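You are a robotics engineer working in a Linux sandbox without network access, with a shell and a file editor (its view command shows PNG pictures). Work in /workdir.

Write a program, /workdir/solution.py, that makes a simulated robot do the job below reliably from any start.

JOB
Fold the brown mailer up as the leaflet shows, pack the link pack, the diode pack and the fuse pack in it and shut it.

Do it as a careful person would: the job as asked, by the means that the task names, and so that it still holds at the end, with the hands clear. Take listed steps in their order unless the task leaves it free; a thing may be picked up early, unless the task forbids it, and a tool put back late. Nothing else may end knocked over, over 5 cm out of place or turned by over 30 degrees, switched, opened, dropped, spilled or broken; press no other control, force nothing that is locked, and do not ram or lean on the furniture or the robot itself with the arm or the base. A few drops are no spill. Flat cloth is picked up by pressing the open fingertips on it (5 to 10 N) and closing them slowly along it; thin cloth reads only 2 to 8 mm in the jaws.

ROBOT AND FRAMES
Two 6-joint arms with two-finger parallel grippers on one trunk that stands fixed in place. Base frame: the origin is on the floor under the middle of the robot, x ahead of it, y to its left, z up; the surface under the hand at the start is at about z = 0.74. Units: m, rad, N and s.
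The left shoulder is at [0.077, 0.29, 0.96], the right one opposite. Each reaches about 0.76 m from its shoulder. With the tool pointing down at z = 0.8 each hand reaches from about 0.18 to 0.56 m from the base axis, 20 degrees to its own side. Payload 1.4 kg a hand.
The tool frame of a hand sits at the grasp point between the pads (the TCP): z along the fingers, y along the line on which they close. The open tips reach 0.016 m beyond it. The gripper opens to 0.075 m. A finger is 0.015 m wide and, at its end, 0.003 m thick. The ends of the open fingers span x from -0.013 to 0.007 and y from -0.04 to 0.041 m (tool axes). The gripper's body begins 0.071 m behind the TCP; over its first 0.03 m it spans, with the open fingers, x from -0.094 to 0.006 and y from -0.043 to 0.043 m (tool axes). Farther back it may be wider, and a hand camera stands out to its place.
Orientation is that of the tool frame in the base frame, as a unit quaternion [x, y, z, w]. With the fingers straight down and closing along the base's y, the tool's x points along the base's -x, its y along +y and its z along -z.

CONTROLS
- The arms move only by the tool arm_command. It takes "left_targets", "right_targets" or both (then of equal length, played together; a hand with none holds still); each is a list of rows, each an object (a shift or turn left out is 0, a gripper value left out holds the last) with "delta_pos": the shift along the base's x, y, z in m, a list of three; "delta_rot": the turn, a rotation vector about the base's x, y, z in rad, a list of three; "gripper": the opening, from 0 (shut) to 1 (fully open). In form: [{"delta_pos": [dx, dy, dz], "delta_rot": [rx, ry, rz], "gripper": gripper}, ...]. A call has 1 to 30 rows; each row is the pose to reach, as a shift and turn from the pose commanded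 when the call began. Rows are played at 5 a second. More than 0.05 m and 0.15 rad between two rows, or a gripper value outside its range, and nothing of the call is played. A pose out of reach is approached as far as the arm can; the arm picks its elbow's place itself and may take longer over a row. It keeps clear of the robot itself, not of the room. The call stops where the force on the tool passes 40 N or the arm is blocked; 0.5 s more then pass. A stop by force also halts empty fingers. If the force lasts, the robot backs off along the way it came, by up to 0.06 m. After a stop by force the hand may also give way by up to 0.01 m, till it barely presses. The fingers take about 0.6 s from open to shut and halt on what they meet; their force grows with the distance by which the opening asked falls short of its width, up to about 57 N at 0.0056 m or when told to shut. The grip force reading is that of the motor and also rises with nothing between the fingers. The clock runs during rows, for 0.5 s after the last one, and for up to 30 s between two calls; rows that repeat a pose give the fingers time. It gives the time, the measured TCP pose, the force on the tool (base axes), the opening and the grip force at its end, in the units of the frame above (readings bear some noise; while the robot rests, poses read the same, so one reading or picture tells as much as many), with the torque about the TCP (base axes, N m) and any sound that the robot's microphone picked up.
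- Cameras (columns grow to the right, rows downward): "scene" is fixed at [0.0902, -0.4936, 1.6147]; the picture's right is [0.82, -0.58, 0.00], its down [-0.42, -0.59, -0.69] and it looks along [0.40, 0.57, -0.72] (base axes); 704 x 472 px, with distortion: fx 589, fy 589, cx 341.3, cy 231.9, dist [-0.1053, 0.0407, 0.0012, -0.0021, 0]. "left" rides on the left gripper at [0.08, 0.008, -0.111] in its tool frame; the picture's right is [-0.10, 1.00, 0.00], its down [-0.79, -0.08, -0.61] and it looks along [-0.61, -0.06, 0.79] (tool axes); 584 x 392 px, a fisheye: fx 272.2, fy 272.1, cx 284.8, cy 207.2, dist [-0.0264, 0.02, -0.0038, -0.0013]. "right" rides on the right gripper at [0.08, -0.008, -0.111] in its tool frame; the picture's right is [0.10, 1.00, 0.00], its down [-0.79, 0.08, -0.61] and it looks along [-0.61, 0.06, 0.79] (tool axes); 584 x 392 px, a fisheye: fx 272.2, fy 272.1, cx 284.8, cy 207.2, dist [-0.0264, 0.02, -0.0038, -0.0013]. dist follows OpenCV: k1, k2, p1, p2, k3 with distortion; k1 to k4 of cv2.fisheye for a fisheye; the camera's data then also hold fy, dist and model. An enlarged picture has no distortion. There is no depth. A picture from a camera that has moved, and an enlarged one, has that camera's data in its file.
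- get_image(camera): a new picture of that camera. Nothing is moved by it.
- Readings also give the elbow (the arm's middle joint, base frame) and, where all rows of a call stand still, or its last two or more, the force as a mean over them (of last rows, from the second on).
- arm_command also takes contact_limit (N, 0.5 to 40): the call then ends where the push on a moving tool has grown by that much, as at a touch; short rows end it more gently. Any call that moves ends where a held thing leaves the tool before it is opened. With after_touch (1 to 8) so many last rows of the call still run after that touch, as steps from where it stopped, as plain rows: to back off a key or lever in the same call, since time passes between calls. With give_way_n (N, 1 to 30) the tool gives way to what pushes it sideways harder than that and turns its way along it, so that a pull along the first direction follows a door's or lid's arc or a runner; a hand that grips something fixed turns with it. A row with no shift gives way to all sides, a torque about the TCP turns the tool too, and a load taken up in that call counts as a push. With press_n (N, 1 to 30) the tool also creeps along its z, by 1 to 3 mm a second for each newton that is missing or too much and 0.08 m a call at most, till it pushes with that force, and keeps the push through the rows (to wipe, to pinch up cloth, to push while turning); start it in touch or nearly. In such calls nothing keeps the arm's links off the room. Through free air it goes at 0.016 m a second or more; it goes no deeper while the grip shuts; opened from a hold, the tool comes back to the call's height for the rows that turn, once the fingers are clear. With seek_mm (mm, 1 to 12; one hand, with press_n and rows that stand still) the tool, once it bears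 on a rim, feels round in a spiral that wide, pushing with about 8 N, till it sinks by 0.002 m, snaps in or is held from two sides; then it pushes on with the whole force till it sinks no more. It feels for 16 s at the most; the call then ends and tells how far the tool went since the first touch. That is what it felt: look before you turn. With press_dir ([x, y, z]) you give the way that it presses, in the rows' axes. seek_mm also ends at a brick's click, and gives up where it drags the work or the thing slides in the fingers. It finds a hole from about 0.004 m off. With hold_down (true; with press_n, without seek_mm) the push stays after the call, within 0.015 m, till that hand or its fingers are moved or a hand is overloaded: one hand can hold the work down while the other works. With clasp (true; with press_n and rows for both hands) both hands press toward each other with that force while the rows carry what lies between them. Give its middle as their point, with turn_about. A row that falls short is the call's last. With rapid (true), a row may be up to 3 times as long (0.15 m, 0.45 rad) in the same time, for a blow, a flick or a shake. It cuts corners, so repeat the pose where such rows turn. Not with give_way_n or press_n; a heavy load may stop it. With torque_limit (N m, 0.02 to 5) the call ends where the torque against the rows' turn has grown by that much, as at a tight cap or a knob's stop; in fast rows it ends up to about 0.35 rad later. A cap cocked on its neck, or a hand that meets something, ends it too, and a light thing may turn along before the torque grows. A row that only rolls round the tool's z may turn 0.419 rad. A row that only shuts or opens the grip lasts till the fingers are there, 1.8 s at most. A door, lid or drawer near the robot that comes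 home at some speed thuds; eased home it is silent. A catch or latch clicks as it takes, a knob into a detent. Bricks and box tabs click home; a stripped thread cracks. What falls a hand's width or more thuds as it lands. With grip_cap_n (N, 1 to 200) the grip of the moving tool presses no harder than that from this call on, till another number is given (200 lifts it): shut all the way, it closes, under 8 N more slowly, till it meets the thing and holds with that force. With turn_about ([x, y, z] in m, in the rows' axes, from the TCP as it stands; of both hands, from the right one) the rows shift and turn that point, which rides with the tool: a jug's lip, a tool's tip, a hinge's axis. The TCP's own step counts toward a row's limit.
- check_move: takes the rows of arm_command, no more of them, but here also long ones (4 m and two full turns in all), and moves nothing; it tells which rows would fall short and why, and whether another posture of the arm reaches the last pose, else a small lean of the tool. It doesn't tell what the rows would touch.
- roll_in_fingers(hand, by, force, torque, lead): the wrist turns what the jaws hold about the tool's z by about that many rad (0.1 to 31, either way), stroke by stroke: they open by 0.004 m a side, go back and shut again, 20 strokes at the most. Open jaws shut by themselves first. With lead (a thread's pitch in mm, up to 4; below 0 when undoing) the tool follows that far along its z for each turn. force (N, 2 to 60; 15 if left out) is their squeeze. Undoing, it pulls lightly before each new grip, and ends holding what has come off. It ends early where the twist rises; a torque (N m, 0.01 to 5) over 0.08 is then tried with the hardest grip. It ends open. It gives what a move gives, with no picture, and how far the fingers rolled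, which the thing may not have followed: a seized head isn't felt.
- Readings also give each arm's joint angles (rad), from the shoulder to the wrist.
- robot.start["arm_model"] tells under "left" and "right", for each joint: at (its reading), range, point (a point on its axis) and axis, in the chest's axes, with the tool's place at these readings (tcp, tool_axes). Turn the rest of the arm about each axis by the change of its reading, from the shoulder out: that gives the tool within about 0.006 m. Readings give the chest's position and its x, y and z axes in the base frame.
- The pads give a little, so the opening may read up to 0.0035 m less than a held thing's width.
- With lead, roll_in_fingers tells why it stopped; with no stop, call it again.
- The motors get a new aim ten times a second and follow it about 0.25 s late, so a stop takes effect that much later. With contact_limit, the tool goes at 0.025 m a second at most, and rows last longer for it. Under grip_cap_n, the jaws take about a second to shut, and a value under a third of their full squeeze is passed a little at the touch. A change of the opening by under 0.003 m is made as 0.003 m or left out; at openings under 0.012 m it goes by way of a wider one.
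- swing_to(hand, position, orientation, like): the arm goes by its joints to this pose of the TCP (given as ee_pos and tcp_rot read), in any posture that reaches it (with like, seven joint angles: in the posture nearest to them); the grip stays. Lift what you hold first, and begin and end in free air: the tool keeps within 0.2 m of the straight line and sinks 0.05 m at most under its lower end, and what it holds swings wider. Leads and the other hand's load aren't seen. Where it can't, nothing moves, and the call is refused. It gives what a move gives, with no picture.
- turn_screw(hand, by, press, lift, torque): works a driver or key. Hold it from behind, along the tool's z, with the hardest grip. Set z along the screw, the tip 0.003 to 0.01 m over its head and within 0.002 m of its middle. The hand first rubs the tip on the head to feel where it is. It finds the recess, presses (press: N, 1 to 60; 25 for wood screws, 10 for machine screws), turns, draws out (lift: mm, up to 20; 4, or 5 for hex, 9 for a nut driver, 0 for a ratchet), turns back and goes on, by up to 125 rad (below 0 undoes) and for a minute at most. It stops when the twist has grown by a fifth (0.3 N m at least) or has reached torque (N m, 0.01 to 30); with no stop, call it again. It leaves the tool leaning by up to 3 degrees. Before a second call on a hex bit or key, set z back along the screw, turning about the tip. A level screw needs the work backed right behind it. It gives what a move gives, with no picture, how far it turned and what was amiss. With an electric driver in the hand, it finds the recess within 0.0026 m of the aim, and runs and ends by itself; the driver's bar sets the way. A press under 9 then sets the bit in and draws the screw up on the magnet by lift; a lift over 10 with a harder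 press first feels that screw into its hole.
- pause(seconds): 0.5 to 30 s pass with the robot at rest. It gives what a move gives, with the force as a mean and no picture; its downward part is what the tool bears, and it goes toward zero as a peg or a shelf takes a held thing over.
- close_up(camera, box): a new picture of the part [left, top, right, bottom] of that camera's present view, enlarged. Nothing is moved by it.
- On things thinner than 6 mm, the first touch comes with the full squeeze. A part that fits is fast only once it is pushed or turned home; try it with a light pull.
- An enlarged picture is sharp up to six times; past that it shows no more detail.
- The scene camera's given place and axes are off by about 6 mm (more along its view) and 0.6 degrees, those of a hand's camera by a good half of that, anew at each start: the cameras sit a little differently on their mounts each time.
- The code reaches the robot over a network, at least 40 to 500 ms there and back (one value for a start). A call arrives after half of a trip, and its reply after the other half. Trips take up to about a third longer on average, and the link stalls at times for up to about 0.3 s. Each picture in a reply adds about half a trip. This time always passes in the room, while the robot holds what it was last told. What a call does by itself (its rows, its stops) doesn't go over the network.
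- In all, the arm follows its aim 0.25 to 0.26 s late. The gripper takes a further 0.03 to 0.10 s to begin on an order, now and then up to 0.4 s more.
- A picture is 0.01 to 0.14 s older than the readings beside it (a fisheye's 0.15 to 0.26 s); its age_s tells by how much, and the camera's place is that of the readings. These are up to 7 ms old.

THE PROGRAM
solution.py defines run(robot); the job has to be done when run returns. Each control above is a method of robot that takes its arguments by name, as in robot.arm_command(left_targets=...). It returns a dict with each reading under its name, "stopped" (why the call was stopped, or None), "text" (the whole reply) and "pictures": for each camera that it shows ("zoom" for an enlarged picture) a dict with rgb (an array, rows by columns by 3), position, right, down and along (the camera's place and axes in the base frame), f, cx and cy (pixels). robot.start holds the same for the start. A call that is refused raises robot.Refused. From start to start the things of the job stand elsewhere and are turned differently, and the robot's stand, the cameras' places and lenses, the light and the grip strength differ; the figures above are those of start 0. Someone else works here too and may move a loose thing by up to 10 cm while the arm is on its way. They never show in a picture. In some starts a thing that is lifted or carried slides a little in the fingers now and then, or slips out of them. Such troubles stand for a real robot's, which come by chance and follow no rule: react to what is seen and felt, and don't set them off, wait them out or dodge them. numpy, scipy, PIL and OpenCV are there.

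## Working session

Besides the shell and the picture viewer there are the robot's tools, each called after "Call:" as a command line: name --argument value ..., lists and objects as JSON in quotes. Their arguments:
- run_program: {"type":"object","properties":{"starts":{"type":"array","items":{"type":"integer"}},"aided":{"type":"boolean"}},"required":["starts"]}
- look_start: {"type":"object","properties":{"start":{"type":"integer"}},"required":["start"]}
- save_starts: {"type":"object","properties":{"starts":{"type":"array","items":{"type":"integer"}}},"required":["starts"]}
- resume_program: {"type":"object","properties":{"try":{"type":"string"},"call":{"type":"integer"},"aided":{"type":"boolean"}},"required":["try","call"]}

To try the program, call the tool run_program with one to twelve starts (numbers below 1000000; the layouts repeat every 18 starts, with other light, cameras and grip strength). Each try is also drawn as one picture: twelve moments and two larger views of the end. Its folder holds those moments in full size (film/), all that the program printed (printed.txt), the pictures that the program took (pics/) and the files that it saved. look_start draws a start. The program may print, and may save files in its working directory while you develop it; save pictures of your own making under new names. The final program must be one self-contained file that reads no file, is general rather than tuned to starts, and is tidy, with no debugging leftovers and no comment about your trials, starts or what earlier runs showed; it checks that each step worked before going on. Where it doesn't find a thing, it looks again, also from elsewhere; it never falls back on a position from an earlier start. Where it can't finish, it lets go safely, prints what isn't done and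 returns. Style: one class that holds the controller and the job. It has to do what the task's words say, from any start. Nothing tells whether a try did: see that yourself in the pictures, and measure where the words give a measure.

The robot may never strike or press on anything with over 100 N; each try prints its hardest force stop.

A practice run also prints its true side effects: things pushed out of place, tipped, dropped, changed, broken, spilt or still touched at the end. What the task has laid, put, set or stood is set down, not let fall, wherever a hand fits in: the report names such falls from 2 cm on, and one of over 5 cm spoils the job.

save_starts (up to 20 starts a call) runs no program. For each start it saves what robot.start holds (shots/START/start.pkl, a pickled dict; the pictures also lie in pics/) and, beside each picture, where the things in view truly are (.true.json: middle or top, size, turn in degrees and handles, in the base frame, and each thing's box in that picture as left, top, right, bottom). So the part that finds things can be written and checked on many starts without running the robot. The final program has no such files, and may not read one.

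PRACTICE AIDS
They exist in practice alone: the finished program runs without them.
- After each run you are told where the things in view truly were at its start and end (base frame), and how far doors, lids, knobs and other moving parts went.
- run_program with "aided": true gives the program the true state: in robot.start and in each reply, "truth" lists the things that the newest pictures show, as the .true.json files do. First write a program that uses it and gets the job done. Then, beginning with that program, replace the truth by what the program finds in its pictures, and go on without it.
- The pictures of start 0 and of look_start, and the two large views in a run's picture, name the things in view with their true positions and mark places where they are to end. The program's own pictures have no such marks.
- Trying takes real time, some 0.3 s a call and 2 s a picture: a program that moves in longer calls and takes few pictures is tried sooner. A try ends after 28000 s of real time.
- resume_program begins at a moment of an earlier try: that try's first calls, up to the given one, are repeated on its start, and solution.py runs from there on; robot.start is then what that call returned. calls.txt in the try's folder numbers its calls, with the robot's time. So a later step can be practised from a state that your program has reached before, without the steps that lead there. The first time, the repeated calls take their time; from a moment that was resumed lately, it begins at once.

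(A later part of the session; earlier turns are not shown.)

```bash
cd /workdir; wc -l src/*.py; cat src/g_fold.py
```

```text
  260 src/a_geometry.py
  368 src/b_vision.py
  141 src/c_poses.py
  187 src/d_control.py
   67 src/e_seeing.py
  196 src/f_packs.py
  450 src/g_fold.py
 1669 total
    # ------------------------------------------------------------------ folding

    def grip(self, hand, T):
        """Shuts the jaws on a panel's faces."""
        self.move({hand: (T, 0)}, hold=3, grip_cap_n=200)
        if self.gap(hand) < .0007:
            raise RuntimeError('the grip missed the card')

    def pin(self, hand, T, force, gap=0.):
        """Holds the floor down with the fingertips."""
        self.move({hand: [(shifted(T, z=.03), gap), shifted(T, z=.008), shifted(T, z=.004), (T, gap, -2 * Z),
                          (T, gap, -force * Z)]}, step=.02, grip_cap_n=20)

    def unpin(self, hand):
        T = self.here(hand)
        self.move({hand: [(T, None, SLACK), shifted(T, z=.088)]}, step=.03, angle=.13)

    def withdraw(self, hand):
        """Lets go and backs a hand out along its fingers and up."""
        T = self.here(hand)
        gap = min(JAWS, max(.025, self.gap(hand) + .012))
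        self.move({hand: [(T, gap, SLACK)] * 4 + [backed(T, .03), shifted(backed(T, .04), z=.06)]}, step=.015, hold=2)

    def off_site(self, site):
        """How far the mailer's flap ends lie from where they would be at this site."""
        ends = [[0, .2, 0], [0, -.2, 0]]
        return np.linalg.norm(apply(self.mailer(), ends) - apply(site, ends), axis=1).max()

    def bring(self):
        """Draws the blank to the work site with the fingertips of both hands."""
        for attempt in range(6):
            if self.off_site(self.site) < .011 + .002 * attempt:
                return
            start, self.frame = self.mailer(), pose([0, 0, TABLE])
            x = .088 if min(start[0, 3], self.site[0, 3]) < .335 else 0
            points = {hand: [apply(invert(self.frame) @ T, [x, k * .135, CARD]) * [1, k, 1] for T in (start, self.site)]
                      for hand, k in SIGN.items()}
            keys = {hand: upright(first, 0, 5) for hand, (first, _) in points.items()}
            self.travel({hand: (shifted(T, z=.07), 0) for hand, T in keys.items()}, hold=2)
            self.locate([self.view(hand) for hand in HANDS], {})
            if self.off_site(start) < .008:
                self.frame = pose([0, 0, TABLE])
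                self.drag(keys, {hand: last - first for hand, (first, last) in points.items()}, 9, 2.5)
                self.state[PLACE] = place_of(self.site)
                self.look(*HANDS)
        if self.off_site(self.site) > .022:
            raise RuntimeError('the blank would not slide into reach')

    def pinch_up(self, hand, toe, outward, width, turned, roll):
        """Sets one fingertip down behind a crease, takes the panel's edge with the other and rolls the panel up."""
        toe, side = np.array(toe), -np.sign(upright(toe, *turned)[:3, 1] @ outward)
        edge = toe @ outward + width

        def rolled(angle, gap=JAWS):
            R = turn(np.cross(outward, Z), angle)
            return pose(toe - R @ toe, R) @ upright(toe, *turned, finger_tip(side, gap + .002))

        self.travel({hand: (shifted(rolled(4), z=.04), JAWS)})
        self.move({hand: shifted(rolled(4), z=.008)})
        self.move({hand: [(rolled(4), JAWS, -2 * Z)] * 2 + [(rolled(4), JAWS, -14 * Z)]}, step=.004)
        toe[:2] = self.tip(hand, finger_tip(side, JAWS + .002))[:2]
        width = edge - toe @ outward
        gap = min(JAWS, width + .009)
        self.move({hand: [(rolled(4, gap), gap), rolled(1, gap), rolled(-2.5, gap)]}, hold=1, grip_cap_n=20)
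        short = to_vector(self.here(hand)[:3, :3] @ self.aimed(hand)[:3, :3].T) @ np.cross(outward, Z) / DEG
        flat = -2.5 - np.clip(short, 0, 3)
        self.move({hand: [(rolled(flat, gap), gap, -18 * Z), (rolled(flat, width), 0)]}, hold=2, grip_cap_n=10)
        # The outer finger slides up to the edge as its load goes over to the other one.
        self.move({hand: [rolled(angle, width) for angle in np.linspace(flat, 5, 11)]})
        self.move({hand: [rolled(angle, self.gap(hand)) for angle in np.linspace(12, roll, 4)]}, hold=3, grip_cap_n=15)
        self.move({hand: [(rolled(roll), JAWS, -10 * Z)] * 3 + [(rolled(30), JAWS, SLACK), shifted(rolled(24), z=.006),
                                                               shifted(rolled(24), z=.045)]}, step=.02)

    def lift_flap(self, hand):
        self.pinch_up(hand, [-.008, .171, CARD], Y, .0665, (0, 10, 0), 48)
        self.look(hand, expected={f'{hand} inner': 20})

    def lift_front(self):
        self.pinch_up(RIGHT, [-.052, .06, CARD], -X, .069, (-90, 0, -20), 44)
        self.look(RIGHT, expected={'front': 17})

    def raise_front(self):
        """Bends the front wall far over, so that it springs back to upright."""
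        lean = np.interp(self.mailer()[0, 3], [.34, .37], [2, 20])
        start = shifted(front_push(17, lean)[0], -.013)
        holder = upright([.04, .045, CARD], -90, 0, -36)
        self.travel({RIGHT: (shifted(start, z=.06), JAWS), LEFT: (shifted(holder, z=.06), .0225)})
        self.pin(LEFT, holder, 25, .0225)
        self.move({RIGHT: creeping(start)}, step=.02)
        self.move({RIGHT: [front_push(angle, lean) for angle in (17, 30, 45, 60, 75, 90, 105, 120)]}, step=.007)
        for last, angle in ((120, 137), (137, 151), (151, 151)):
            force = turn(Y, angle - last) @ self.needed_force(RIGHT) + turn(Y, angle) @ Z * .08 * (angle - last)
            self.move({RIGHT: (front_push(angle)[0], .045, force * min(1, 13 / np.linalg.norm(force)))}, .006, hold=1)
        self.wait(10)
        easing = [(*front_push(angle)[:2], share * front_push(angle)[2])
                  for angle, share in ((135, .6), (120, .4), (100, .1), (75, 0))]
        self.move({RIGHT: easing + [shifted(backed(easing[-1][0], .04), z=.01)]}, step=.015)
        self.unpin(LEFT)
        self.look(*HANDS, expected={'front': 88, 'left front ear': -14, 'right front ear': -14})

    def raise_back(self):
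        """Lifts the blank by its front wall, takes the right wing and stands the back wall and lid up by it."""
        fork, pin = wing_fork(), upright([-.008, 0, CARD], -90, 10, -16)
        self.travel({RIGHT: (shifted(fork, 0, .06, .06), .06), LEFT: (shifted(front_grip(), z=.05), .045)})
        self.move({LEFT: front_grip()}, step=.025)
        self.grip(LEFT, front_grip())
        self.move({LEFT: [front_grip(5), front_grip(17)],
                   RIGHT: [shifted(fork, 0, .06, .03), shifted(fork, 0, .055, .005)]}, step=.015, hold=1)
        self.move({RIGHT: fork}, step=.015)
        raised = [wing_grip(12, 27, .178, .11, 86), wing_grip(27, 22, .178, .11, 100)]
        self.move({LEFT: [front_grip(8.5), front_grip()], RIGHT: raised}, step=.015, hold=1)
        self.grip(RIGHT, raised[-1])
        self.move({LEFT: [(front_grip(), .0225)] * 3 + [shifted(front_grip(), z=.045), (shifted(pin, z=.085), 0)]},
                  step=.025)
        self.pin(LEFT, pin, 16)
        self.locate([self.view(LEFT)], {'back': 22, 'lid': 4, 'right wing': 22})
        tip = self.tip(RIGHT)
        at = (.0565 + np.hypot(tip[0] - .0565, tip[2]), .092 + (tip[1] - .092) / np.cos(22 * DEG), 100)
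        self.move({RIGHT: [(wing_grip(back, wing, *at), 0, turn(Y, -back) @ [-.5, 0, .7 + .024 * back])
                           for back, wing in ((40, 20), (60, 15), (82, 7))]}, hold=1)
        lag = np.clip(self.aimed(RIGHT)[0, 3] - self.here(RIGHT)[0, 3] - .003, -.01, 0)
        self.move({RIGHT: (shifted(wing_grip(83, 7, *at), lag), 0, [-3, 0, -11])})
        self.unpin(LEFT)
        self.travel({LEFT: upright([-.04, .2, .12], -60, 10, -25)})
        self.holder, self.hold, self.hold_push, self.hold_lead = RIGHT, wing_grip(88, 4, *at), np.array([-3, 0, -14]), lag
        self.steady()
        self.look(LEFT, expected={'back': 86, 'lid': 2, 'right wing': 4})

    def steady(self):
        """Has the holding hand press the mailer on the table, where the mailer now is."""
        self.move({self.holder: (shifted(self.hold, self.hold_lead), 0, self.hold_push)}, hold=1)

    def straighten(self):
        """Moves the holding hand so that the back wall, as last seen, comes upright."""
        error = self.bend('back') - 87.5
        self.lean_back(np.clip(self.hold_lead + .0008 * error * (abs(error) > 1.5), -.016, .006))

    def lean_back(self, lead):
        """Leans the back wall out by the holding hand, as long as no side wall keeps it upright."""
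        if max(self.bend(f'{hand} top') for hand in HANDS) < 60:
            self.hold_lead = lead
        self.steady()

    def shift_tray(self):
        """Carries the mailer, by its lid and its front wall, to where its sides can be reached."""
        self.site = on_table(TRAY_X, self.site[1, 3], 0)
        holder, hand = self.holder, OTHER[self.holder]
        for attempt in range(3):
            if self.off_site(self.site) < .016 + .004 * attempt:
                return
            T, held = self.grip_front(hand), shifted(self.hold, self.hold_lead)
            way = invert(self.mailer()) @ shifted(self.site, .003)
            self.move({hand: [(T, 0, [3, 0, -1]), sided(hand, way) @ T],
                       holder: [(held, 0, [-3, 0, -4]), sided(holder, way) @ held]}, step=.008, hold=1)
            self.state[PLACE] = place_of(self.site)
            self.frame = self.mailer()
            self.steady()
            self.release(hand, T)
            self.look(hand)

    def fold_back_ear(self, hand):
        def key(angle, effort=1.):
            T, axes = back_ear_push(angle)
            return T, 0, effort * axes[:, 2] * (.4 + .016 * angle)

        start = key(-24)[0]
        self.travel({hand: (shifted(start, -.01, .045, .05), 0)})
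        self.move({hand: [shifted(start, 0, .03, .02), start]}, step=.025)
        self.move({hand: [key(angle) for angle in np.linspace(-10, 140, 10)]}, step=.01, angle=.12, hold=15)
        self.move({hand: [key(120, .4), key(95, 0), key(70, 0), shifted(key(70)[0], 0, .05, .06)]}, step=.02, angle=.14)
        self.look(hand, expected={f'{hand} back ear': 84})

    def fold_front_ear(self, hand):
        T = front_ear_grip(32)[0]
        start = shifted(T, *apply(front_ear_grip(-8)[0], TIP) - apply(T, TIP) + .004 * X)
        self.travel({hand: (shifted(start, z=.06), .055)})
        self.move({hand: start}, step=.02)
        self.move({hand: [(start, .015), (start, .015), (blend(start, T, .5), 0)]})
        self.grip(hand, T)
        self.move({hand: [front_ear_grip(angle) for angle in np.linspace(40, 150, 7)]}, angle=.13, hold=20)
        if self.gap(hand) < .0007:
            raise RuntimeError('the ear slipped out of the grip')
        end = front_ear_grip(88, 0)
        self.move({hand: [front_ear_grip(120, .4), end] + [(end[0], .019)] * 2 + [shifted(end[0], z=.045)]},
                  step=.02, angle=.14)
        self.assume({f'{hand} front ear': 85})
        self.look(hand)

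    def take_hold(self, hand, T, push, lead=0.):
        """Presses the mailer down with a hand that has gripped it, and has the other hand let go."""
        other, keys = self.holder, {hand: (shifted(T, lead), 0, push)}
        if other:
            keys[other] = (self.here(other), 0, SLACK)
        self.move(keys)
        held, self.holder, self.hold, self.hold_push, self.hold_lead = self.hold, hand, T, np.array(push), lead
        if other:
            self.release(other, held)
            self.look(other)

    def release(self, hand, held):
        """Opens a holding hand and takes it off the lid or the front wall."""
        T, on_lid = self.here(hand), apply(held, TIP)[0] > 0
        self.move({hand: [(T, 0, SLACK)] + [(T, .035)] * 3 + [shifted(T, 0, .055 * on_lid, .08)]}, step=.025)

    def lid_grip(self, x, y, heading):
        """Grip on the lid as it now stands, over the wing."""
        return face_grip(panel('lid', back=self.bend('back'), lid=self.bend('lid')), x, y, -heading)

    def take_lid(self, hand):
        T = self.lid_grip(.162, .083, 122)
        self.travel({hand: [(shifted(T, -.04, .06, .09), .055), shifted(T, 0, .055, .08)]})
        self.move({hand: [backed(T, .02), T]}, step=.025)
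        self.grip(hand, T)
        self.take_hold(hand, wing_grip(88, 0, .162, .083, 122), [-3, 0, -18], -.001)

    def roll_side(self, hand):
        """Raises a side wall, from wherever it stands, rolls its flap over the ears and locks it."""
        outer = self.bend(f'{hand} outer')
        heading = outer + self.bend(f'{hand} top') + self.bend(f'{hand} inner')
        if heading < 125:
            self.push_flap(hand, outer, heading)
        else:
            self.push_outer_wall(hand)
        self.lock_side(hand)

    def push_flap(self, hand, outer, heading):
        """Raises a side wall by its flap, first by the flap's edge and then on its face."""
        def ahead(path):
            return [(max(outer, at[0]), *at[1:]) for at in path if at[1] > heading - 4]

        if heading < 60:
            start = flap_edge_push(outer, heading, np.interp(heading, [22, 58], [22, 28]), .016)
        else:
            start = flap_face_push(outer, heading, .044, 32, 0, 0)[0]
        start, lead = shifted(start, y=.011 + .0001 * heading * (heading > 30)), self.hold_lead
        # Leaning the back wall out lifts its ear's corner, on which the rising wall would jam.
        self.lean_back(lead + .002)
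        self.travel({hand: (shifted(start, 0, -.005 * (heading < 30), .05), 0)})
        self.move({hand: [shifted(start, z=.015), start]}, step=.015)
        keys = [(flap_edge_push(*at), 0, [0, -1.4, .7])
                for at in ahead([(0, 22, 23, .016), (8, 38, 25, .018), (22, 58, 28, .02)])]
        keys += [flap_face_push(*at) for at in ahead([(40, 82, .044, 32, 0, 1.1), (58, 106, .042, 34, .02, 1.2)])]
        if keys:
            self.move({hand: keys}, step=.01)
            if (self.tip(hand) - apply(self.aimed(hand), TIP))[1] > .008:
                self.lean_back(lead + .005)
        self.move({hand: [flap_face_push(76, 130, .042, 30, .06, 1.2), flap_face_push(88, 152, .043, 26, JAWS, 1.3)]}, .01)
        self.lean_back(lead)
        self.move({hand: flap_pinch(175, .036, 26)}, step=.006, hold=2, grip_cap_n=12)
        self.move({hand: flap_pinch(192, .036, 24)}, step=.004)

    def push_outer_wall(self, hand):
        """Stands up a side wall that has sprung back, with the inner finger over its bent flap."""
        def key(y, z, gap, force):
            return astride([.021, y, z], 44, -30, finger_tip(-1, gap)), gap, -force * Y

        self.travel({hand: key(.125, .14, JAWS, 0)})
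        self.move({hand: [key(.125, .092, JAWS, 0), key(.115, .082, JAWS, 0)]}, step=.025)
        self.move({hand: [key(.085, .08, JAWS, 1), key(.055, .083, JAWS, 3), key(.072, .074, .044, 5)]},
                  step=.006, hold=7, grip_cap_n=12)

    def lock_side(self, hand):
        """Pinches the inner wall against the outer one and presses them down till the tabs click."""
        self.move({hand: [flap_pinch(208, .036, 22), flap_pinch(220, .037, 19), flap_pinch(232, .038, 15)]}, step=.004)
        T, _, force = flap_pinch(255, .041, 4)
        self.move({hand: (T, .0165, force)}, step=.006)
        self.move({hand: palm_press(.026, 0, 0)}, hold=4)
        if not .006 < self.gap(hand) < .024:
            raise RuntimeError('the inner wall did not come down inside the ears')
        self.move({hand: palm_press(.011, 0, 14)}, step=.006, hold=6, grip_cap_n=8)
        any(self.press_wall(hand, gap) for gap in (.01, .0107, .0094))
        self.move({hand: palm_press(.008, .018, 20)}, hold=4, grip_cap_n=20)
        T = palm_press(.012, 0, 0)[0]
        self.move({hand: [(T, .026, SLACK), shifted(T, z=.02), shifted(T, z=.085)]}, step=.025, hold=1)
        self.assume({f'{hand} front ear': 88, f'{hand} back ear': 88, **sprung_side(hand)})
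        self.look(hand, expected=dict.fromkeys(sprung_side(hand), 90))

    def press_wall(self, hand, gap):
        """Presses a side wall's top with the gripper's body while the jaws only guide it; tells whether it clicked."""
        self.move({hand: [palm_press(.016, .015, 0)] * 3 + [palm_press(.016, gap, 0)]}, hold=3, grip_cap_n=12)
        for force in (8, 14, 18, 22):
            self.move({hand: palm_press(.011, gap, force)}, step=.006, hold=3, grip_cap_n=12)
            if 'click' in self.reading['text']:
                return True
        return False

    def let_go(self):
        hand, self.holder = self.holder, None
        self.release(hand, self.hold)
        self.look(hand)

    def sweep(self, hand, push_at, force_at, stages, seconds, holder_push=None):
        """Pushes a flap through its arc in stages, correcting for how far the fingertips trail at each."""
        lead = np.zeros(3)
        for stage, (first, last) in enumerate(zip(stages, stages[1:]), 2):
            angles = np.linspace(first, last, int((last - first) / 14) + 2)[1:]
            keys = {hand: [(shifted(T, *axes @ lead), 0, axes[:, 2] * force_at(angle))
                           for angle, (T, axes) in zip(angles, map(push_at, angles))]}
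            if holder_push:
                keys[self.holder] = [(self.hold, 0, self.hold_push + holder_push(angle)) for angle in angles]
            self.move(keys, step=.011, angle=.12, hold=int(5 * seconds) * (last == stages[-1]))
            T, axes = push_at(last)
            lead = np.clip(lead + .8 * axes.T @ (apply(T, TIP) - self.tip(hand)), -.015, .015)

    def ease_off(self, hand, push_at, forces, away):
        """Lets a flap spring back against the fingertips and takes them away."""
        keys = [(push_at(angle)[0], 0, push_at(angle)[1][:, 2] * force) for angle, force in forces]
        self.move({hand: keys + [shifted(keys[-1][0], *away)]}, step=.02, angle=.14)

    def take_lid_high(self, hand):
        steep, T = (self.lid_grip(.188, .081, heading) for heading in (130, 116))
        self.travel({hand: [(shifted(steep, -.08, .09, .04), .045), shifted(steep, 0, .085, .04)]})
        self.move({hand: [backed(T, .02), T]}, step=.025)
        self.grip(hand, T)
        self.take_hold(hand, wing_grip(88, 0, .188, .081, 116), [0, 0, -12])

    def grip_front(self, hand):
        T = panel('front', front=self.bend('front')) @ invert(panel('front', front=90)) @ FRONT_HOLD
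        self.travel({hand: (shifted(T, z=.06), .034)})
        self.move({hand: T}, step=.02)
        self.grip(hand, T)
        return T

    def take_front(self, hand):
        self.take_hold(hand, self.grip_front(hand), [0, 0, -8])

    def fold_tuck(self, hand):
        start = shifted(tuck_push(0)[0], .022)
        self.travel({hand: [(shifted(start, -.05, .12), 0), shifted(start, 0, .09, .01)]})
        self.move({hand: start}, step=.025)
        self.sweep(hand, tuck_push, lambda angle: np.interp(angle, [0, 15, 45, 90, 130], [.6, 1.9, 3, 3.9, 4.6]),
                   (0, 40, 75, 105, 126, 126), 5, lambda angle: np.interp(angle, [0, 20, 60, 120], [0, 2, 2.5, 0]) * X)
        self.ease_off(hand, tuck_push, ((105, 1.5), (80, 0), (55, 0)), (-.01, .115, 0))
        self.look(hand, expected={'tuck': 78})

    def fold_wing(self, hand):
        def push_at(angle):
            return wing_push(angle, lid_give)

        lid_give = 0 if apply(self.hold, TIP)[0] > 0 else 8
        start = shifted(push_at(0)[0], .018)
        self.travel({hand: (shifted(start, 0, .04, .03), 0)})
        self.move({hand: start}, step=.025)
        self.sweep(hand, push_at, lambda angle: .5 + .015 * angle, (0, 70, 125, 155), 3.5)
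        self.ease_off(hand, push_at, ((130, .8), (100, 0), (70, 0)), (-.03, .05, .02))
        self.look(hand, expected={f'{hand} wing': 90})

    def shut(self, hand):
        """Pinches the tuck flap to the lid, leads it in behind the front wall and presses the lid down."""
        lead = np.zeros(3)

        def stage(keys, gain=.8, **options):
            self.move({hand: [(shifted(T, *lead), gap, push) for T, gap, push in keys]}, **options)
            lead[:] = np.clip(lead + gain * (apply(keys[-1][0], TIP) - self.tip(hand)), -.015, .015)

        start, gap, _ = tuck_pinch(0, 66, .042, -5, 40, 0, .06)
        self.travel({hand: [(shifted(start, -.05, .04, .03), gap), shifted(start, z=.015)]})
        stage([tuck_pinch(0, 80, .042, -5, 40, 0, .058), tuck_pinch(3, 97, .04, -5, 39, 1, .054),
               tuck_pinch(6, 110, .038, -5, 38, 1.5, .046)], step=.007, grip_cap_n=14)
        stage([tuck_pinch(9, 118, .037, -5, 37, 1.5), tuck_pinch(13, 122, .036, -5, 36, 2)], step=.006, hold=1)
        stage([tuck_pinch(24, 122, .036, -3, 30, 2), tuck_pinch(36, 122, .036, 5, 24, 2)], step=.009)
        stage([tuck_pinch(46, 122, .036, 15, 20, 1.5), tuck_pinch(56, 121, .036, 24, 18, 1.5)], step=.009)
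        stage([tuck_pinch(68, 118, .036, 32, 18, 1.5)], gain=.5, step=.008)
        stage([lid_press(69, 26, 2, .032, .046), lid_press(71, 15, 2.5, .028, .055), lid_press(75, 4, 3, .026, .06)],
              gain=0, step=.006)
        stage([lid_press(83, -4, 4, .025, .06), lid_press(92, -8, 6, .024, .06), lid_press(92, -8, 10, .024, .06)],
              step=.008, hold=2)
        self.wait(12)
        self.unpin(hand)
        self.look(*HANDS, expected={'lid': 90, 'tuck': 90, 'left wing': 90, 'right wing': 90})

    # ------------------------------------------------------------------ the job

    def recover(self, expected=()):
        """After a mishap: renews the hold on the mailer, takes the free hands away and looks."""
        self.carrying, self.frame = False, self.mailer()
        if self.holder:
            self.steady()
        free = [hand for hand in HANDS if hand != self.holder]
        for hand in free:
            self.withdraw(hand)
        self.look(*free, expected=expected)

    def until_bent(self, crease, angle, step, *arguments):
        """Repeats a step till the crease is seen to stay bent by this angle."""
        for _ in range(4):
            if self.bend(crease) >= angle:
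                return
            try:
                step(*arguments)
            except RuntimeError as error:
                print(f'Trying the {crease} again: {error}')
                self.recover(after_mishap(crease, angle))
        if self.bend(crease) < angle:
            raise RuntimeError(f'the {crease} would not stay folded')

    def fold_ears(self, hand):
        self.until_bent(f'{hand} back ear', 60, self.fold_back_ear, hand)
        self.until_bent(f'{hand} front ear', 60, self.fold_front_ear, hand)

    def steps(self):
        return [('find the blank', [self.survey]),
                ('make room', [self.clear_site]),
                ('bring the blank', [self.bring]),
                ('lift the left flap', [self.until_bent, 'left inner', 12, self.lift_flap, LEFT]),
                ('lift the right flap', [self.until_bent, 'right inner', 12, self.lift_flap, RIGHT]),
                ('lift the front', [self.until_bent, 'front', 12, self.lift_front]),
                ('raise the front', [self.until_bent, 'front', 75, self.raise_front]),
                ('raise the back', [self.raise_back]),
                ('take lid left', [self.take_lid, LEFT]),
                ('shift', [self.shift_tray]),
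                ('right ears', [self.fold_ears, RIGHT]),
                ('right side', [self.until_bent, 'right top', 60, self.roll_side, RIGHT]),
                ('take lid right', [self.take_lid, RIGHT]),
                ('shift again', [self.shift_tray]),
                ('left ears', [self.fold_ears, LEFT]),
                ('left side', [self.until_bent, 'left top', 60, self.roll_side, LEFT]),
                ('let go', [self.let_go]),
                *((f'pack the {name}', [self.pack, name]) for name in PACKS),
                ('take lid high', [self.take_lid_high, LEFT]),
                ('tuck', [self.until_bent, 'tuck', 50, self.fold_tuck, RIGHT]),
                ('right wing', [self.until_bent, 'right wing', 60, self.fold_wing, RIGHT]),
                ('take front', [self.take_front, RIGHT]),
                ('left wing', [self.until_bent, 'left wing', 60, self.fold_wing, LEFT]),
                ('let go front', [self.let_go]),
                ('shut', [self.shut, LEFT])]

    def stand_down(self):
        """Lets go of whatever the hands hold and takes them out of the way."""
        self.carrying, self.frame = False, self.mailer()
        for hand in sorted(HANDS, key=lambda hand: hand == self.holder):
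            try:
                self.withdraw(hand)
                self.rest(hand)
            except (RuntimeError, self.robot.Refused) as error:
                print(f'The {hand} hand is not clear: {error}')

    def run(self):
        steps = self.steps()
        for done, (name, (step, *arguments)) in enumerate(steps):
            try:
                step(*arguments)
            except (RuntimeError, self.robot.Refused) as error:
                print(f'Stopped: {error}. Not done: ' + ', '.join(name for name, _ in steps[done:]))
                self.stand_down()
                return


def run(robot):
    Job(robot).run()
```

```bash
cd /workdir; cat src/d_control.py src/e_seeing.py src/c_poses.py
```

```text
class Job:
    """The controller of both arms and the job's steps. A step that fails raises RuntimeError."""

    def __init__(self, robot):
        self.robot, self.reading = robot, robot.start
        self.state = np.zeros(UNKNOWNS)
        self.frame = self.site = on_table(.375, .045, 0)
        self.packs, self.obstacles, self.walls = {}, None, None
        self.holder, self.hold, self.hold_push, self.hold_lead = None, None, None, 0.
        self.mount = {hand: invert(self.read_pose(hand)) @ read_camera(robot.start['pictures'][hand]) for hand in HANDS}
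        self.carrying = False
        self.heading = {hand: np.zeros(6) for hand in HANDS}
        self.forget_aims()

    # ------------------------------------------------------------------ controller

    def forget_aims(self):
        """Takes the arms to be aimed at where they are, as after a stop."""
        self.command = {hand: self.read_pose(hand) for hand in HANDS}
        self.servo_aim = {hand: self.read_joints(hand) for hand in HANDS}
        self.aim = {hand: self.true_joints(hand) for hand in HANDS}
        self.wrench = {hand: np.zeros(6) for hand in HANDS}

    def read_pose(self, hand):
        return pose(self.reading[f'{hand}_ee_pos'], Rotation.from_quat(self.reading[f'{hand}_tcp_rot']).as_matrix())

    def read_joints(self, hand):
        return np.delete(self.reading[f'{hand}_joint angles'], 2)

    def gap(self, hand):
        return self.reading[f'{hand}_grip_width']

    def offsets(self, hand):
        return self.state[ARM[hand]][:6]

    def true_joints(self, hand, joints=None):
        """The joint readings, corrected for their offsets, sag and backlash."""
        joints = self.read_joints(hand) if joints is None else joints
        slack = BACKLASH * np.tanh((self.servo_aim[hand] - joints) / .004)
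        return joints + self.offsets(hand) + sag(*forward(hand, joints)) - slack

    def for_arm(self, hand, T):
        """A base-frame pose as this arm, which stands a little off, has to be told it."""
        return invert(stand_of(hand, self.state[ARM[hand]])) @ T

    def local(self, hand, joints):
        """The tool pose at these joint angles, in the present frame as that hand sees it."""
        return sided(hand, invert(self.for_arm(hand, self.frame)) @ forward(hand, joints)[0])

    def aimed(self, hand):
        return self.local(hand, self.aim[hand])

    def here(self, hand):
        return self.local(hand, self.true_joints(hand))

    def tip(self, hand, at=TIP):
        return apply(self.here(hand), at)

    def own_axes(self, hand):
        """Turns a vector from the hand's view of the present frame into the base frame."""
        return self.frame[:3, :3] * [1, SIGN[hand], 1]

    def needed_force(self, hand):
        """The push that would bring the fingertips to where they are aimed."""
        T, points, axes = forward(hand, self.aim[hand])
        levers = np.cross(axes, apply(T, TIP) - points) @ self.own_axes(hand)
        lag = apply(self.aimed(hand), TIP) - self.tip(hand)
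        return self.wrench[hand][:3] @ self.own_axes(hand) + np.linalg.solve(levers.T @ (levers / SERVO[:, None]), lag)

    def servo_pose(self, hand, joints, wrench):
        """The pose to command so that the soft arm comes to these joint angles while it pushes with this wrench."""
        T, points, axes = forward(hand, joints)
        self.heading[hand] = np.clip(self.heading[hand] + (joints - self.aim[hand]) / .002, -1, 1)
        torque = np.cross(axes, apply(T, TIP) - points) @ wrench[:3] + axes @ wrench[3:]
        lead = (FRICTION + BACKLASH) * self.heading[hand] - BIAS + torque / SERVO - sag(T, points, axes)
        self.aim[hand], self.wrench[hand] = joints, wrench
        self.servo_aim[hand] = np.clip(joints - self.offsets(hand) + lead, LOWEST + .01, HIGHEST - .01)
        return forward(hand, self.servo_aim[hand])[0]

    def waypoint(self, hand, key):
        """Base-frame pose, joint angles, jaw opening and wrench of a key; see move."""
        T, gap, push = (*key, None, None)[:3] if isinstance(key, tuple) else (key, None, None)
        wanted = self.for_arm(hand, self.frame @ sided(hand, T))
        joints = nearest_joints(hand, wanted)
        T = forward(hand, joints)[0]
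        if steps_between(T, wanted, .006, .25) > 1:
            raise RuntimeError(f'the {hand} hand cannot reach that far')
        if push is None:
            return T, joints, gap, None
        force, torque = np.r_[push, 0, 0, 0][:6].reshape(2, 3) @ self.own_axes(hand).T
        return T, joints, gap, np.r_[force, SIGN[hand] * torque]

    def move(self, keys, step=.012, angle=.08, hold=0, by_joints=False, **options):
        """Moves each hand in `keys` through its list of keys; both lists are played together.

        A key is a pose, or a tuple of pose, jaw opening and push (a force at the tips, perhaps with a torque); what
        is left out stays as it was. step and angle (rad) bound each row, and hold repeats the last row.
        """
        paths = {hand: [self.waypoint(hand, key) for key in (path if isinstance(path, list) else [path])]
                 for hand, path in keys.items()}
        rows, stations = [], list(zip(*paths.values()))
        for index, goals in enumerate(stations, 1):
            legs, count = {}, 1
            for hand, (T, joints, gap, wrench) in zip(paths, goals):
                here, before = forward(hand, self.aim[hand])[0], self.wrench[hand]
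                change = np.zeros(6) if wrench is None else wrench - before
                count = max(count, steps_between(here, T, step, angle), np.linalg.norm(change[:3]) / 4)
                legs[hand] = (here @ pose(TIP), T @ pose(TIP), self.aim[hand], joints, before, change, gap)
            shares = np.linspace(0, 1, int(np.ceil(count - 1e-6)) + 1)[1:]
            if index == len(stations) and step >= .02:
                shares = np.r_[shares[:-1], 1 - .25 * shares[0], 1]
            for share in shares:
                rows.append({})
                for hand, (A, B, first, last, before, change, gap) in legs.items():
                    joints, margin = inverse(hand, blend(A, B, share) @ pose(-TIP))
                    if by_joints or margin < .05:
                        joints = first + share * (last - first)
                    T = self.servo_pose(hand, joints, before + share * change)
                    rows[-1][hand] = (off_deck(T, max(gap or 0, self.gap(hand))), gap)
        self.play(rows + rows[-1:] * hold, options)

    def reachable(self, hand, T):
        """Whether a base-frame pose is in easy reach, with the wrist clear of walls, cards and the robot's deck."""
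        joints, margin = inverse(hand, self.for_arm(hand, T))
        body = np.vstack([apply(T, [CAMERA, [-.06, 0, -.08]]), forward(hand, joints)[1][3:]])
        return (margin > .05 and joints[2] < 2.7 and not on_grid(self.walls, body).any()
                and (np.maximum(body[:, 0] - .2, body[:, 2] - .905) > 0).all())

    def travel(self, keys, **options):
        """A quick move through free air."""
        self.move(keys, step=.04, angle=.13, by_joints=True, **options)

    def play(self, rows, options):
        """Sends rows of commanded poses and jaw openings, in as many calls as they need.

        Card that slides off a fingertip slackens both arms, and ends the call if one is running. The aims are then
        taken up again.
        """
        interruptions = 0
        while rows:
            last, sent, done = dict(self.command), [], 0
            while done < len(rows) and len(sent) < 30:
                size = max(steps_between(last[hand], T, .049, .149) for hand, (T, _) in rows[done].items())
                share = 1 / max(1, np.ceil(size))
                last.update({hand: blend(last[hand], T, share) for hand, (T, _) in rows[done].items()})
                sent.append((done, {hand: self.row(hand, last[hand], gap) for hand, (_, gap) in rows[done].items()}))
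                done += int(share == 1)
            if_slack = {hand: moved_alike(self.read_pose(hand), self.command[hand], last[hand]) for hand in HANDS}
            targets = {f'{hand}_targets': [row[hand] for _, row in sent] for hand in rows[0]}
            self.reading = self.robot.arm_command(**targets, **options)
            stop = self.reading['stopped']
            if not stop:
                self.command, rows = last, rows[done:]
                if self.misfit(last) > self.misfit(if_slack) + .04:
                    self.command = if_slack
                    self.play([{hand: (T, None) for hand, T in last.items()}], {})
                continue
            interruptions += 1
            if 'left the tool' not in stop or self.carrying or interruptions > 4:
                self.forget_aims()
                raise RuntimeError(stop)
            self.command = {hand: self.read_pose(hand) for hand in HANDS}
            for hand in set(HANDS) - set(rows[0]):
                self.play([{hand: (last[hand], None)}], {})
            row = re.search(r'row (\d+)', stop)
            rows = rows[sent[min(int(row[1]), len(sent)) - 1 if row else -1][0]:]

    def misfit(self, commands):
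        """How badly (rad) the torques of the arms' big motors fit these commanded poses."""
        total = 0
        for hand, command in commands.items():
            joints = self.read_joints(hand)
            T, points, axes = forward(hand, joints)
            torque = (np.cross(axes, T[:3, 3] - points) @ self.reading[f'{hand}_contact_force']
                      + axes @ self.reading[f'{hand}_wrist_torque'])
            total += np.linalg.norm((inverse(hand, command)[0] - joints + torque / SERVO + 3 * BIAS)[:3])
        return total

    def row(self, hand, T, gap):
        start = self.command[hand]
        row = dict(delta_pos=(T[:3, 3] - start[:3, 3]).tolist(),
                   delta_rot=to_vector(T[:3, :3] @ start[:3, :3].T).tolist())
        return row if gap is None else dict(row, gripper=min(1., float(gap) / JAWS))

    def wait(self, seconds):
        self.reading = self.robot.pause(seconds=seconds)

    # ------------------------------------------------------------------ seeing

    def view(self, hand):
        """A new picture of a hand's camera, with what is needed to place it."""
        picture = self.robot.get_image(camera=hand)['pictures'][hand]
        joints = inverse(hand, read_camera(picture) @ invert(self.mount[hand]))[0]
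        return dict(prepare(picture), hand=hand, mount=self.mount[hand],
                    joints=self.true_joints(hand, joints) - self.offsets(hand))

    def mailer(self):
        return on_table(*self.state[PLACE])

    def bend(self, crease):
        return self.state[BENDS][CREASES.index(crease)]

    def assume(self, angles):
        self.state[BENDS][[CREASES.index(crease) for crease in angles]] = list(angles.values())

    def survey(self):
        """Finds the flat blank, calibrates both arms on it from several sides, and maps the table."""
        spread = np.r_[.03, .03, 6, np.full(len(CREASES), .5), ARM_SPREAD, ARM_SPREAD]
        for _ in range(3):
            views = []
            for x, y, z, *turned in SURVEY:
                self.travel({hand: (upright([x, y, z], *turned), 0) for hand in HANDS}, hold=2)
                views += [self.view(hand) for hand in HANDS]
            start = np.zeros(UNKNOWNS)
            start[PLACE] = find_blank(views, start)
            state, _, agree, in_sight = fit(views, start, spread, REACHES)
            if (agree.sum(1) >= .6 * in_sight.sum(1)).all():
                break
        else:
            raise RuntimeError('the flat blank was not found')
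        self.state, self.frame = state, on_table(*state[PLACE])
        for hand in HANDS:
            self.aim[hand] = self.aim[hand] + self.offsets(hand)
        self.packs = {name: find_pack(views, state, name) for name in PACKS}
        obstacles = find_obstacles(views, state, [pack for pack in self.packs.values() if pack])
        self.obstacles = obstacles.astype(np.float32)
        self.walls = grown(cv2.erode(self.obstacles * (GRID[..., 0] > .25), np.ones((11, 11))), .06)

    def rest(self, *hands):
        """Brings hands to where they are out of the way and see the mailer."""
        self.frame = self.site
        self.travel({hand: (REST, 0, SLACK) for hand in hands}, hold=2)
        for hand in hands:
            aimed, here = (forward(hand, joints)[0] for joints in (self.aim[hand], self.true_joints(hand)))
            if steps_between(shifted(aimed, z=.004), here, .009, .08) > 1:
                # In free air, such an error means that an earlier command fell short.
                self.command[hand] = moved_alike(self.command[hand], shifted(aimed, z=.004), here)
                self.travel({hand: REST}, hold=2)
        self.frame = self.mailer()

    def look(self, *hands, expected=()):
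        self.rest(*hands)
        self.locate([self.view(hand) for hand in hands], dict(expected))
        if self.holder:
            self.straighten()

    def locate(self, views, expected):
        """Finds the mailer and its creases' angles anew; expected gives those that a step has changed."""
        state, self.agreement = refit(views, self.state, expected)
        if self.agreement < .6:
            raise RuntimeError('the mailer was not recognised')
        self.state = state
        self.frame = self.mailer()

# Fingertip place, yaw and leans of the hands for the first pictures, about the work site.
SURVEY = [(-.085, .16, .16, 5, 30, -5), (-.005, .175, .09, 60, 40, 10), (.035, .175, .07, 90, -15, 10),
          (-.035, .075, .1, 20, -25, -30), (.045, .165, .09, -100, -10, -40), (.035, .135, .08, -100, 35, -25),
          (-.045, .15, .13, -20, 15, -10)]
REST = upright([-.05, .21, .14], -20, 25, -10)
OVER_TRAY = upright([-.035, .03, .13], -80, 3, -10)
SEARCH = [upright([0, .24, .15], 10, 5, 0), OVER_TRAY, upright([.13, .22, .13], 0, 30, 0),
          upright([-.08, .2, .13], -30, -15, -10)]
FRONT_HOLD = upright([-.0565, .062, .044], -90, 0, -36)
SLACK = np.zeros(6)

# Where the fingers come down to the table: at the side flaps' ends, and to fork up the right wing.
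FLAP_ROOM = rectangle(-.04, .04, -.268, .268)
FORK_ROOM = rectangle(.14, .26, -.245, 0)
ELBOW_ROOM = rectangle(-.08, .16, 0, .37)
BEHIND_LID = rectangle(.2, .45, -.17, .17)
TRAY_X = .4
SLOTS = {'link pack': -.051, 'diode pack': .001, 'fuse pack': .054}


def creeping(T):
    """The last few millimetres down to a pose, in rows short enough for a gentle touch."""
    return [shifted(T, z=z) for z in (.012, .007, .003, 0)]


def front_push(angle, first_lean=20.):
    """Key that pushes the front wall, which stands at this angle: first by its edge, then on its face."""
    F, lean = panel('front', front=angle), np.interp(angle, [17, 50, 65, 110], [first_lean, 20, 20, 0])
    gap = np.interp(angle, [17, 45], [JAWS, .045])
    at, bite = finger_tip(-1, gap), np.interp(angle, [17, 30], [.012, .016])
    if angle < 90 - lean:
        T = backed(upright(apply(F, [-.1215, .062, 0]), -90, lean, -32, at), -bite)
    else:
        T = upright(apply(F, [-.1065, .055, 0]), -90, lean, -32, at)
    return T, gap, F[:3, 2] * (1.4 + .021 * angle) + X * np.interp(angle, [45, 60], [3.5 - .1 * lean, 0])


def front_grip(tilt=0.):
    """Grip on the upright front wall, lifted so that the blank slopes by this angle."""
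    return pose([-.0565, 0, .345 * np.sin(tilt * DEG)], turn(Y, .7 * tilt)) @ upright([0, .06, .046], -90, 0, -30)


def wing_grip(back, wing, x, y, heading):
    return face_grip(panel('wing', back=back, wing=wing), x, y, -heading)


def wing_fork():
    """The open fingers round the edge of a wing that the lifted blank holds off the table."""
    T = face_grip(panel('wing', back=8, lid=-13, wing=32), .178, .112, -80)
    x, y, _ = apply(T, TIP)
    return shifted(T, .176 - x, .114 - y, .006 - apply(T, finger_points(.06))[:, 2].min())


def back_ear_push(angle):
    """Pose that touches the back ear at this angle, and the ear's axes."""
    F = panel('back ear', back=87, back_ear=angle)
    turned = (np.interp(angle, [0, 45, 100, 140], values)
              for values in ((20, 32, 42, 45), (2, 21, 32, 39), (-43, -42, -40, -38)))
    return against(upright(apply(F, [.0705, .138, 0]), *turned), F, 'left back ear'), F[:3, :3]


def front_ear_grip(angle, effort=1.):
    F = panel('front ear', front=86, front_ear=angle)
    return face_grip(F, -.096, .131, 14), 0, effort * F[:3, 2] * (.4 + .007 * angle)


def side_flap(outer, heading):
    """Frame of the inner wall, for the outer wall's angle and the inner wall's own heading; x and lean of the hand."""
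    F = panel('inner', outer=outer, top=.2 * (heading - outer - 20), inner=.8 * (heading - outer) + 4)
    return F, np.interp(heading, [30, 150], [.004, .021]), np.interp(heading, [30, 80, 180], [12, 30, 44])


def flap_edge_push(outer, heading, lean_in, depth):
    F, x, lean = side_flap(outer, heading)
    return astride(apply(F, [x, .2375, 0]), lean, -lean_in, [-.004, -.003 - .154 * depth, .016 - depth])


def flap_face_push(outer, heading, out, lean_in, gap, force):
    F, x, lean = side_flap(outer, heading)
    T = astride(apply(F, [x, .175 + out, 0]), lean, -lean_in, finger_tip(-1, gap))
    return against(T, F, 'left inner', gap, (-1,)), gap, force * F[:3, 2] - .5 * Y


def flap_pinch(heading, out, lean_in):
    """Key with one finger on the upright outer wall and the other on the inner wall, which it rolls in."""
    top = np.interp(heading, [180, 232, 255, 270], [12, 14, 44, 60])
    F = panel('inner', outer=90, top=top, inner=heading - 90 - top)
    point = apply(F, [.021, .175 + out, 0])
    gap = (.1047 - point[1]) / np.cos(lean_in * DEG)
    force = F[:3, 2] * np.clip((heading - 110) / 40, 0, 2.5) - 3.5 * min(1, (heading - 170) / 50) * Y
    return astride(point, 44, -lean_in, finger_tip(-1, gap)), gap, force


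def sprung_side(hand):
    """Angles to which a rolled side wall springs back if it has not locked."""
    return {f'{hand} outer': 50, f'{hand} top': 40, f'{hand} inner': 72}


def after_mishap(crease, angle):
    """The most that a step which broke off can be taken to have done to a crease."""
    if crease.endswith('top'):
        return sprung_side(crease.split()[0])
    return {crease: 30 if crease.endswith('front ear') else angle + 15}


def palm_press(height, gap, force):
    """Key astride the side wall, whose top the gripper's body presses down."""
    T = astride([.021, .1, height], 44, 0)
    return T, gap, np.r_[-force * Z, np.cross(T[:3, :3] @ [.005, 0, -.087], -force * Z)]


def tuck_push(angle):
    F = panel('tuck', back=88, tuck=angle)
    turned = (np.interp(angle, [0, 45, 90, 130], values)
              for values in ((60, 50, 40, 30), (-8, 5, 20, 32), (-52, -45, -35, -28)))
    return against(upright(apply(F, [.2745, .035, 0]), *turned), F, 'tuck'), F[:3, :3]


def wing_push(angle, lid_give):
    give, *turned = (np.interp(angle, [0, 45, 90, 125, 160], values) for values in
                     ((0, 1, .7, 0, 0), (70, 45, 40, 35, 32), (-7, 10, 22, 40, 54), (-38, -48, -50, -48, -46)))
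    F = panel('wing', back=88, lid=lid_give * give, wing=angle)
    return against(upright(apply(F, [.174, .136, 0]), *turned), F, 'left wing'), F[:3, :3]


def tuck_pinch(lid, tuck, out, lean_x, lean_in, force, gap=None):
    """Key with the front fingertip on the tuck flap and, unless the gap is given, the back one on the lid."""
    point, F = apply(panel('tuck', back=88, lid=lid, tuck=tuck), [.2305 + out, .02, 0]), panel('lid', back=88, lid=lid)
    closing = upright(point, -90, lean_x, -lean_in)[:3, 1]
    side = np.sign(closing[0])
    gap = gap or np.clip((F[:3, 3] - point) @ F[:3, 2] / (side * closing @ F[:3, 2]), .014, JAWS)
    return upright(point, -90, lean_x, -lean_in, finger_tip(-side, gap)), gap, -force * Z


def lid_press(lid, lean_x, force, back, gap):
    """Key with the back fingertip on the lid, this far behind its front edge."""
    point = apply(panel('lid', back=88, lid=lid), [.2305 - back, .02, 0])
    side = np.sign(upright(point, -90, lean_x, -18)[0, 1])
    return upright(point, -90, lean_x, -18, finger_tip(side, gap + CARD)), gap, -force * Z
```

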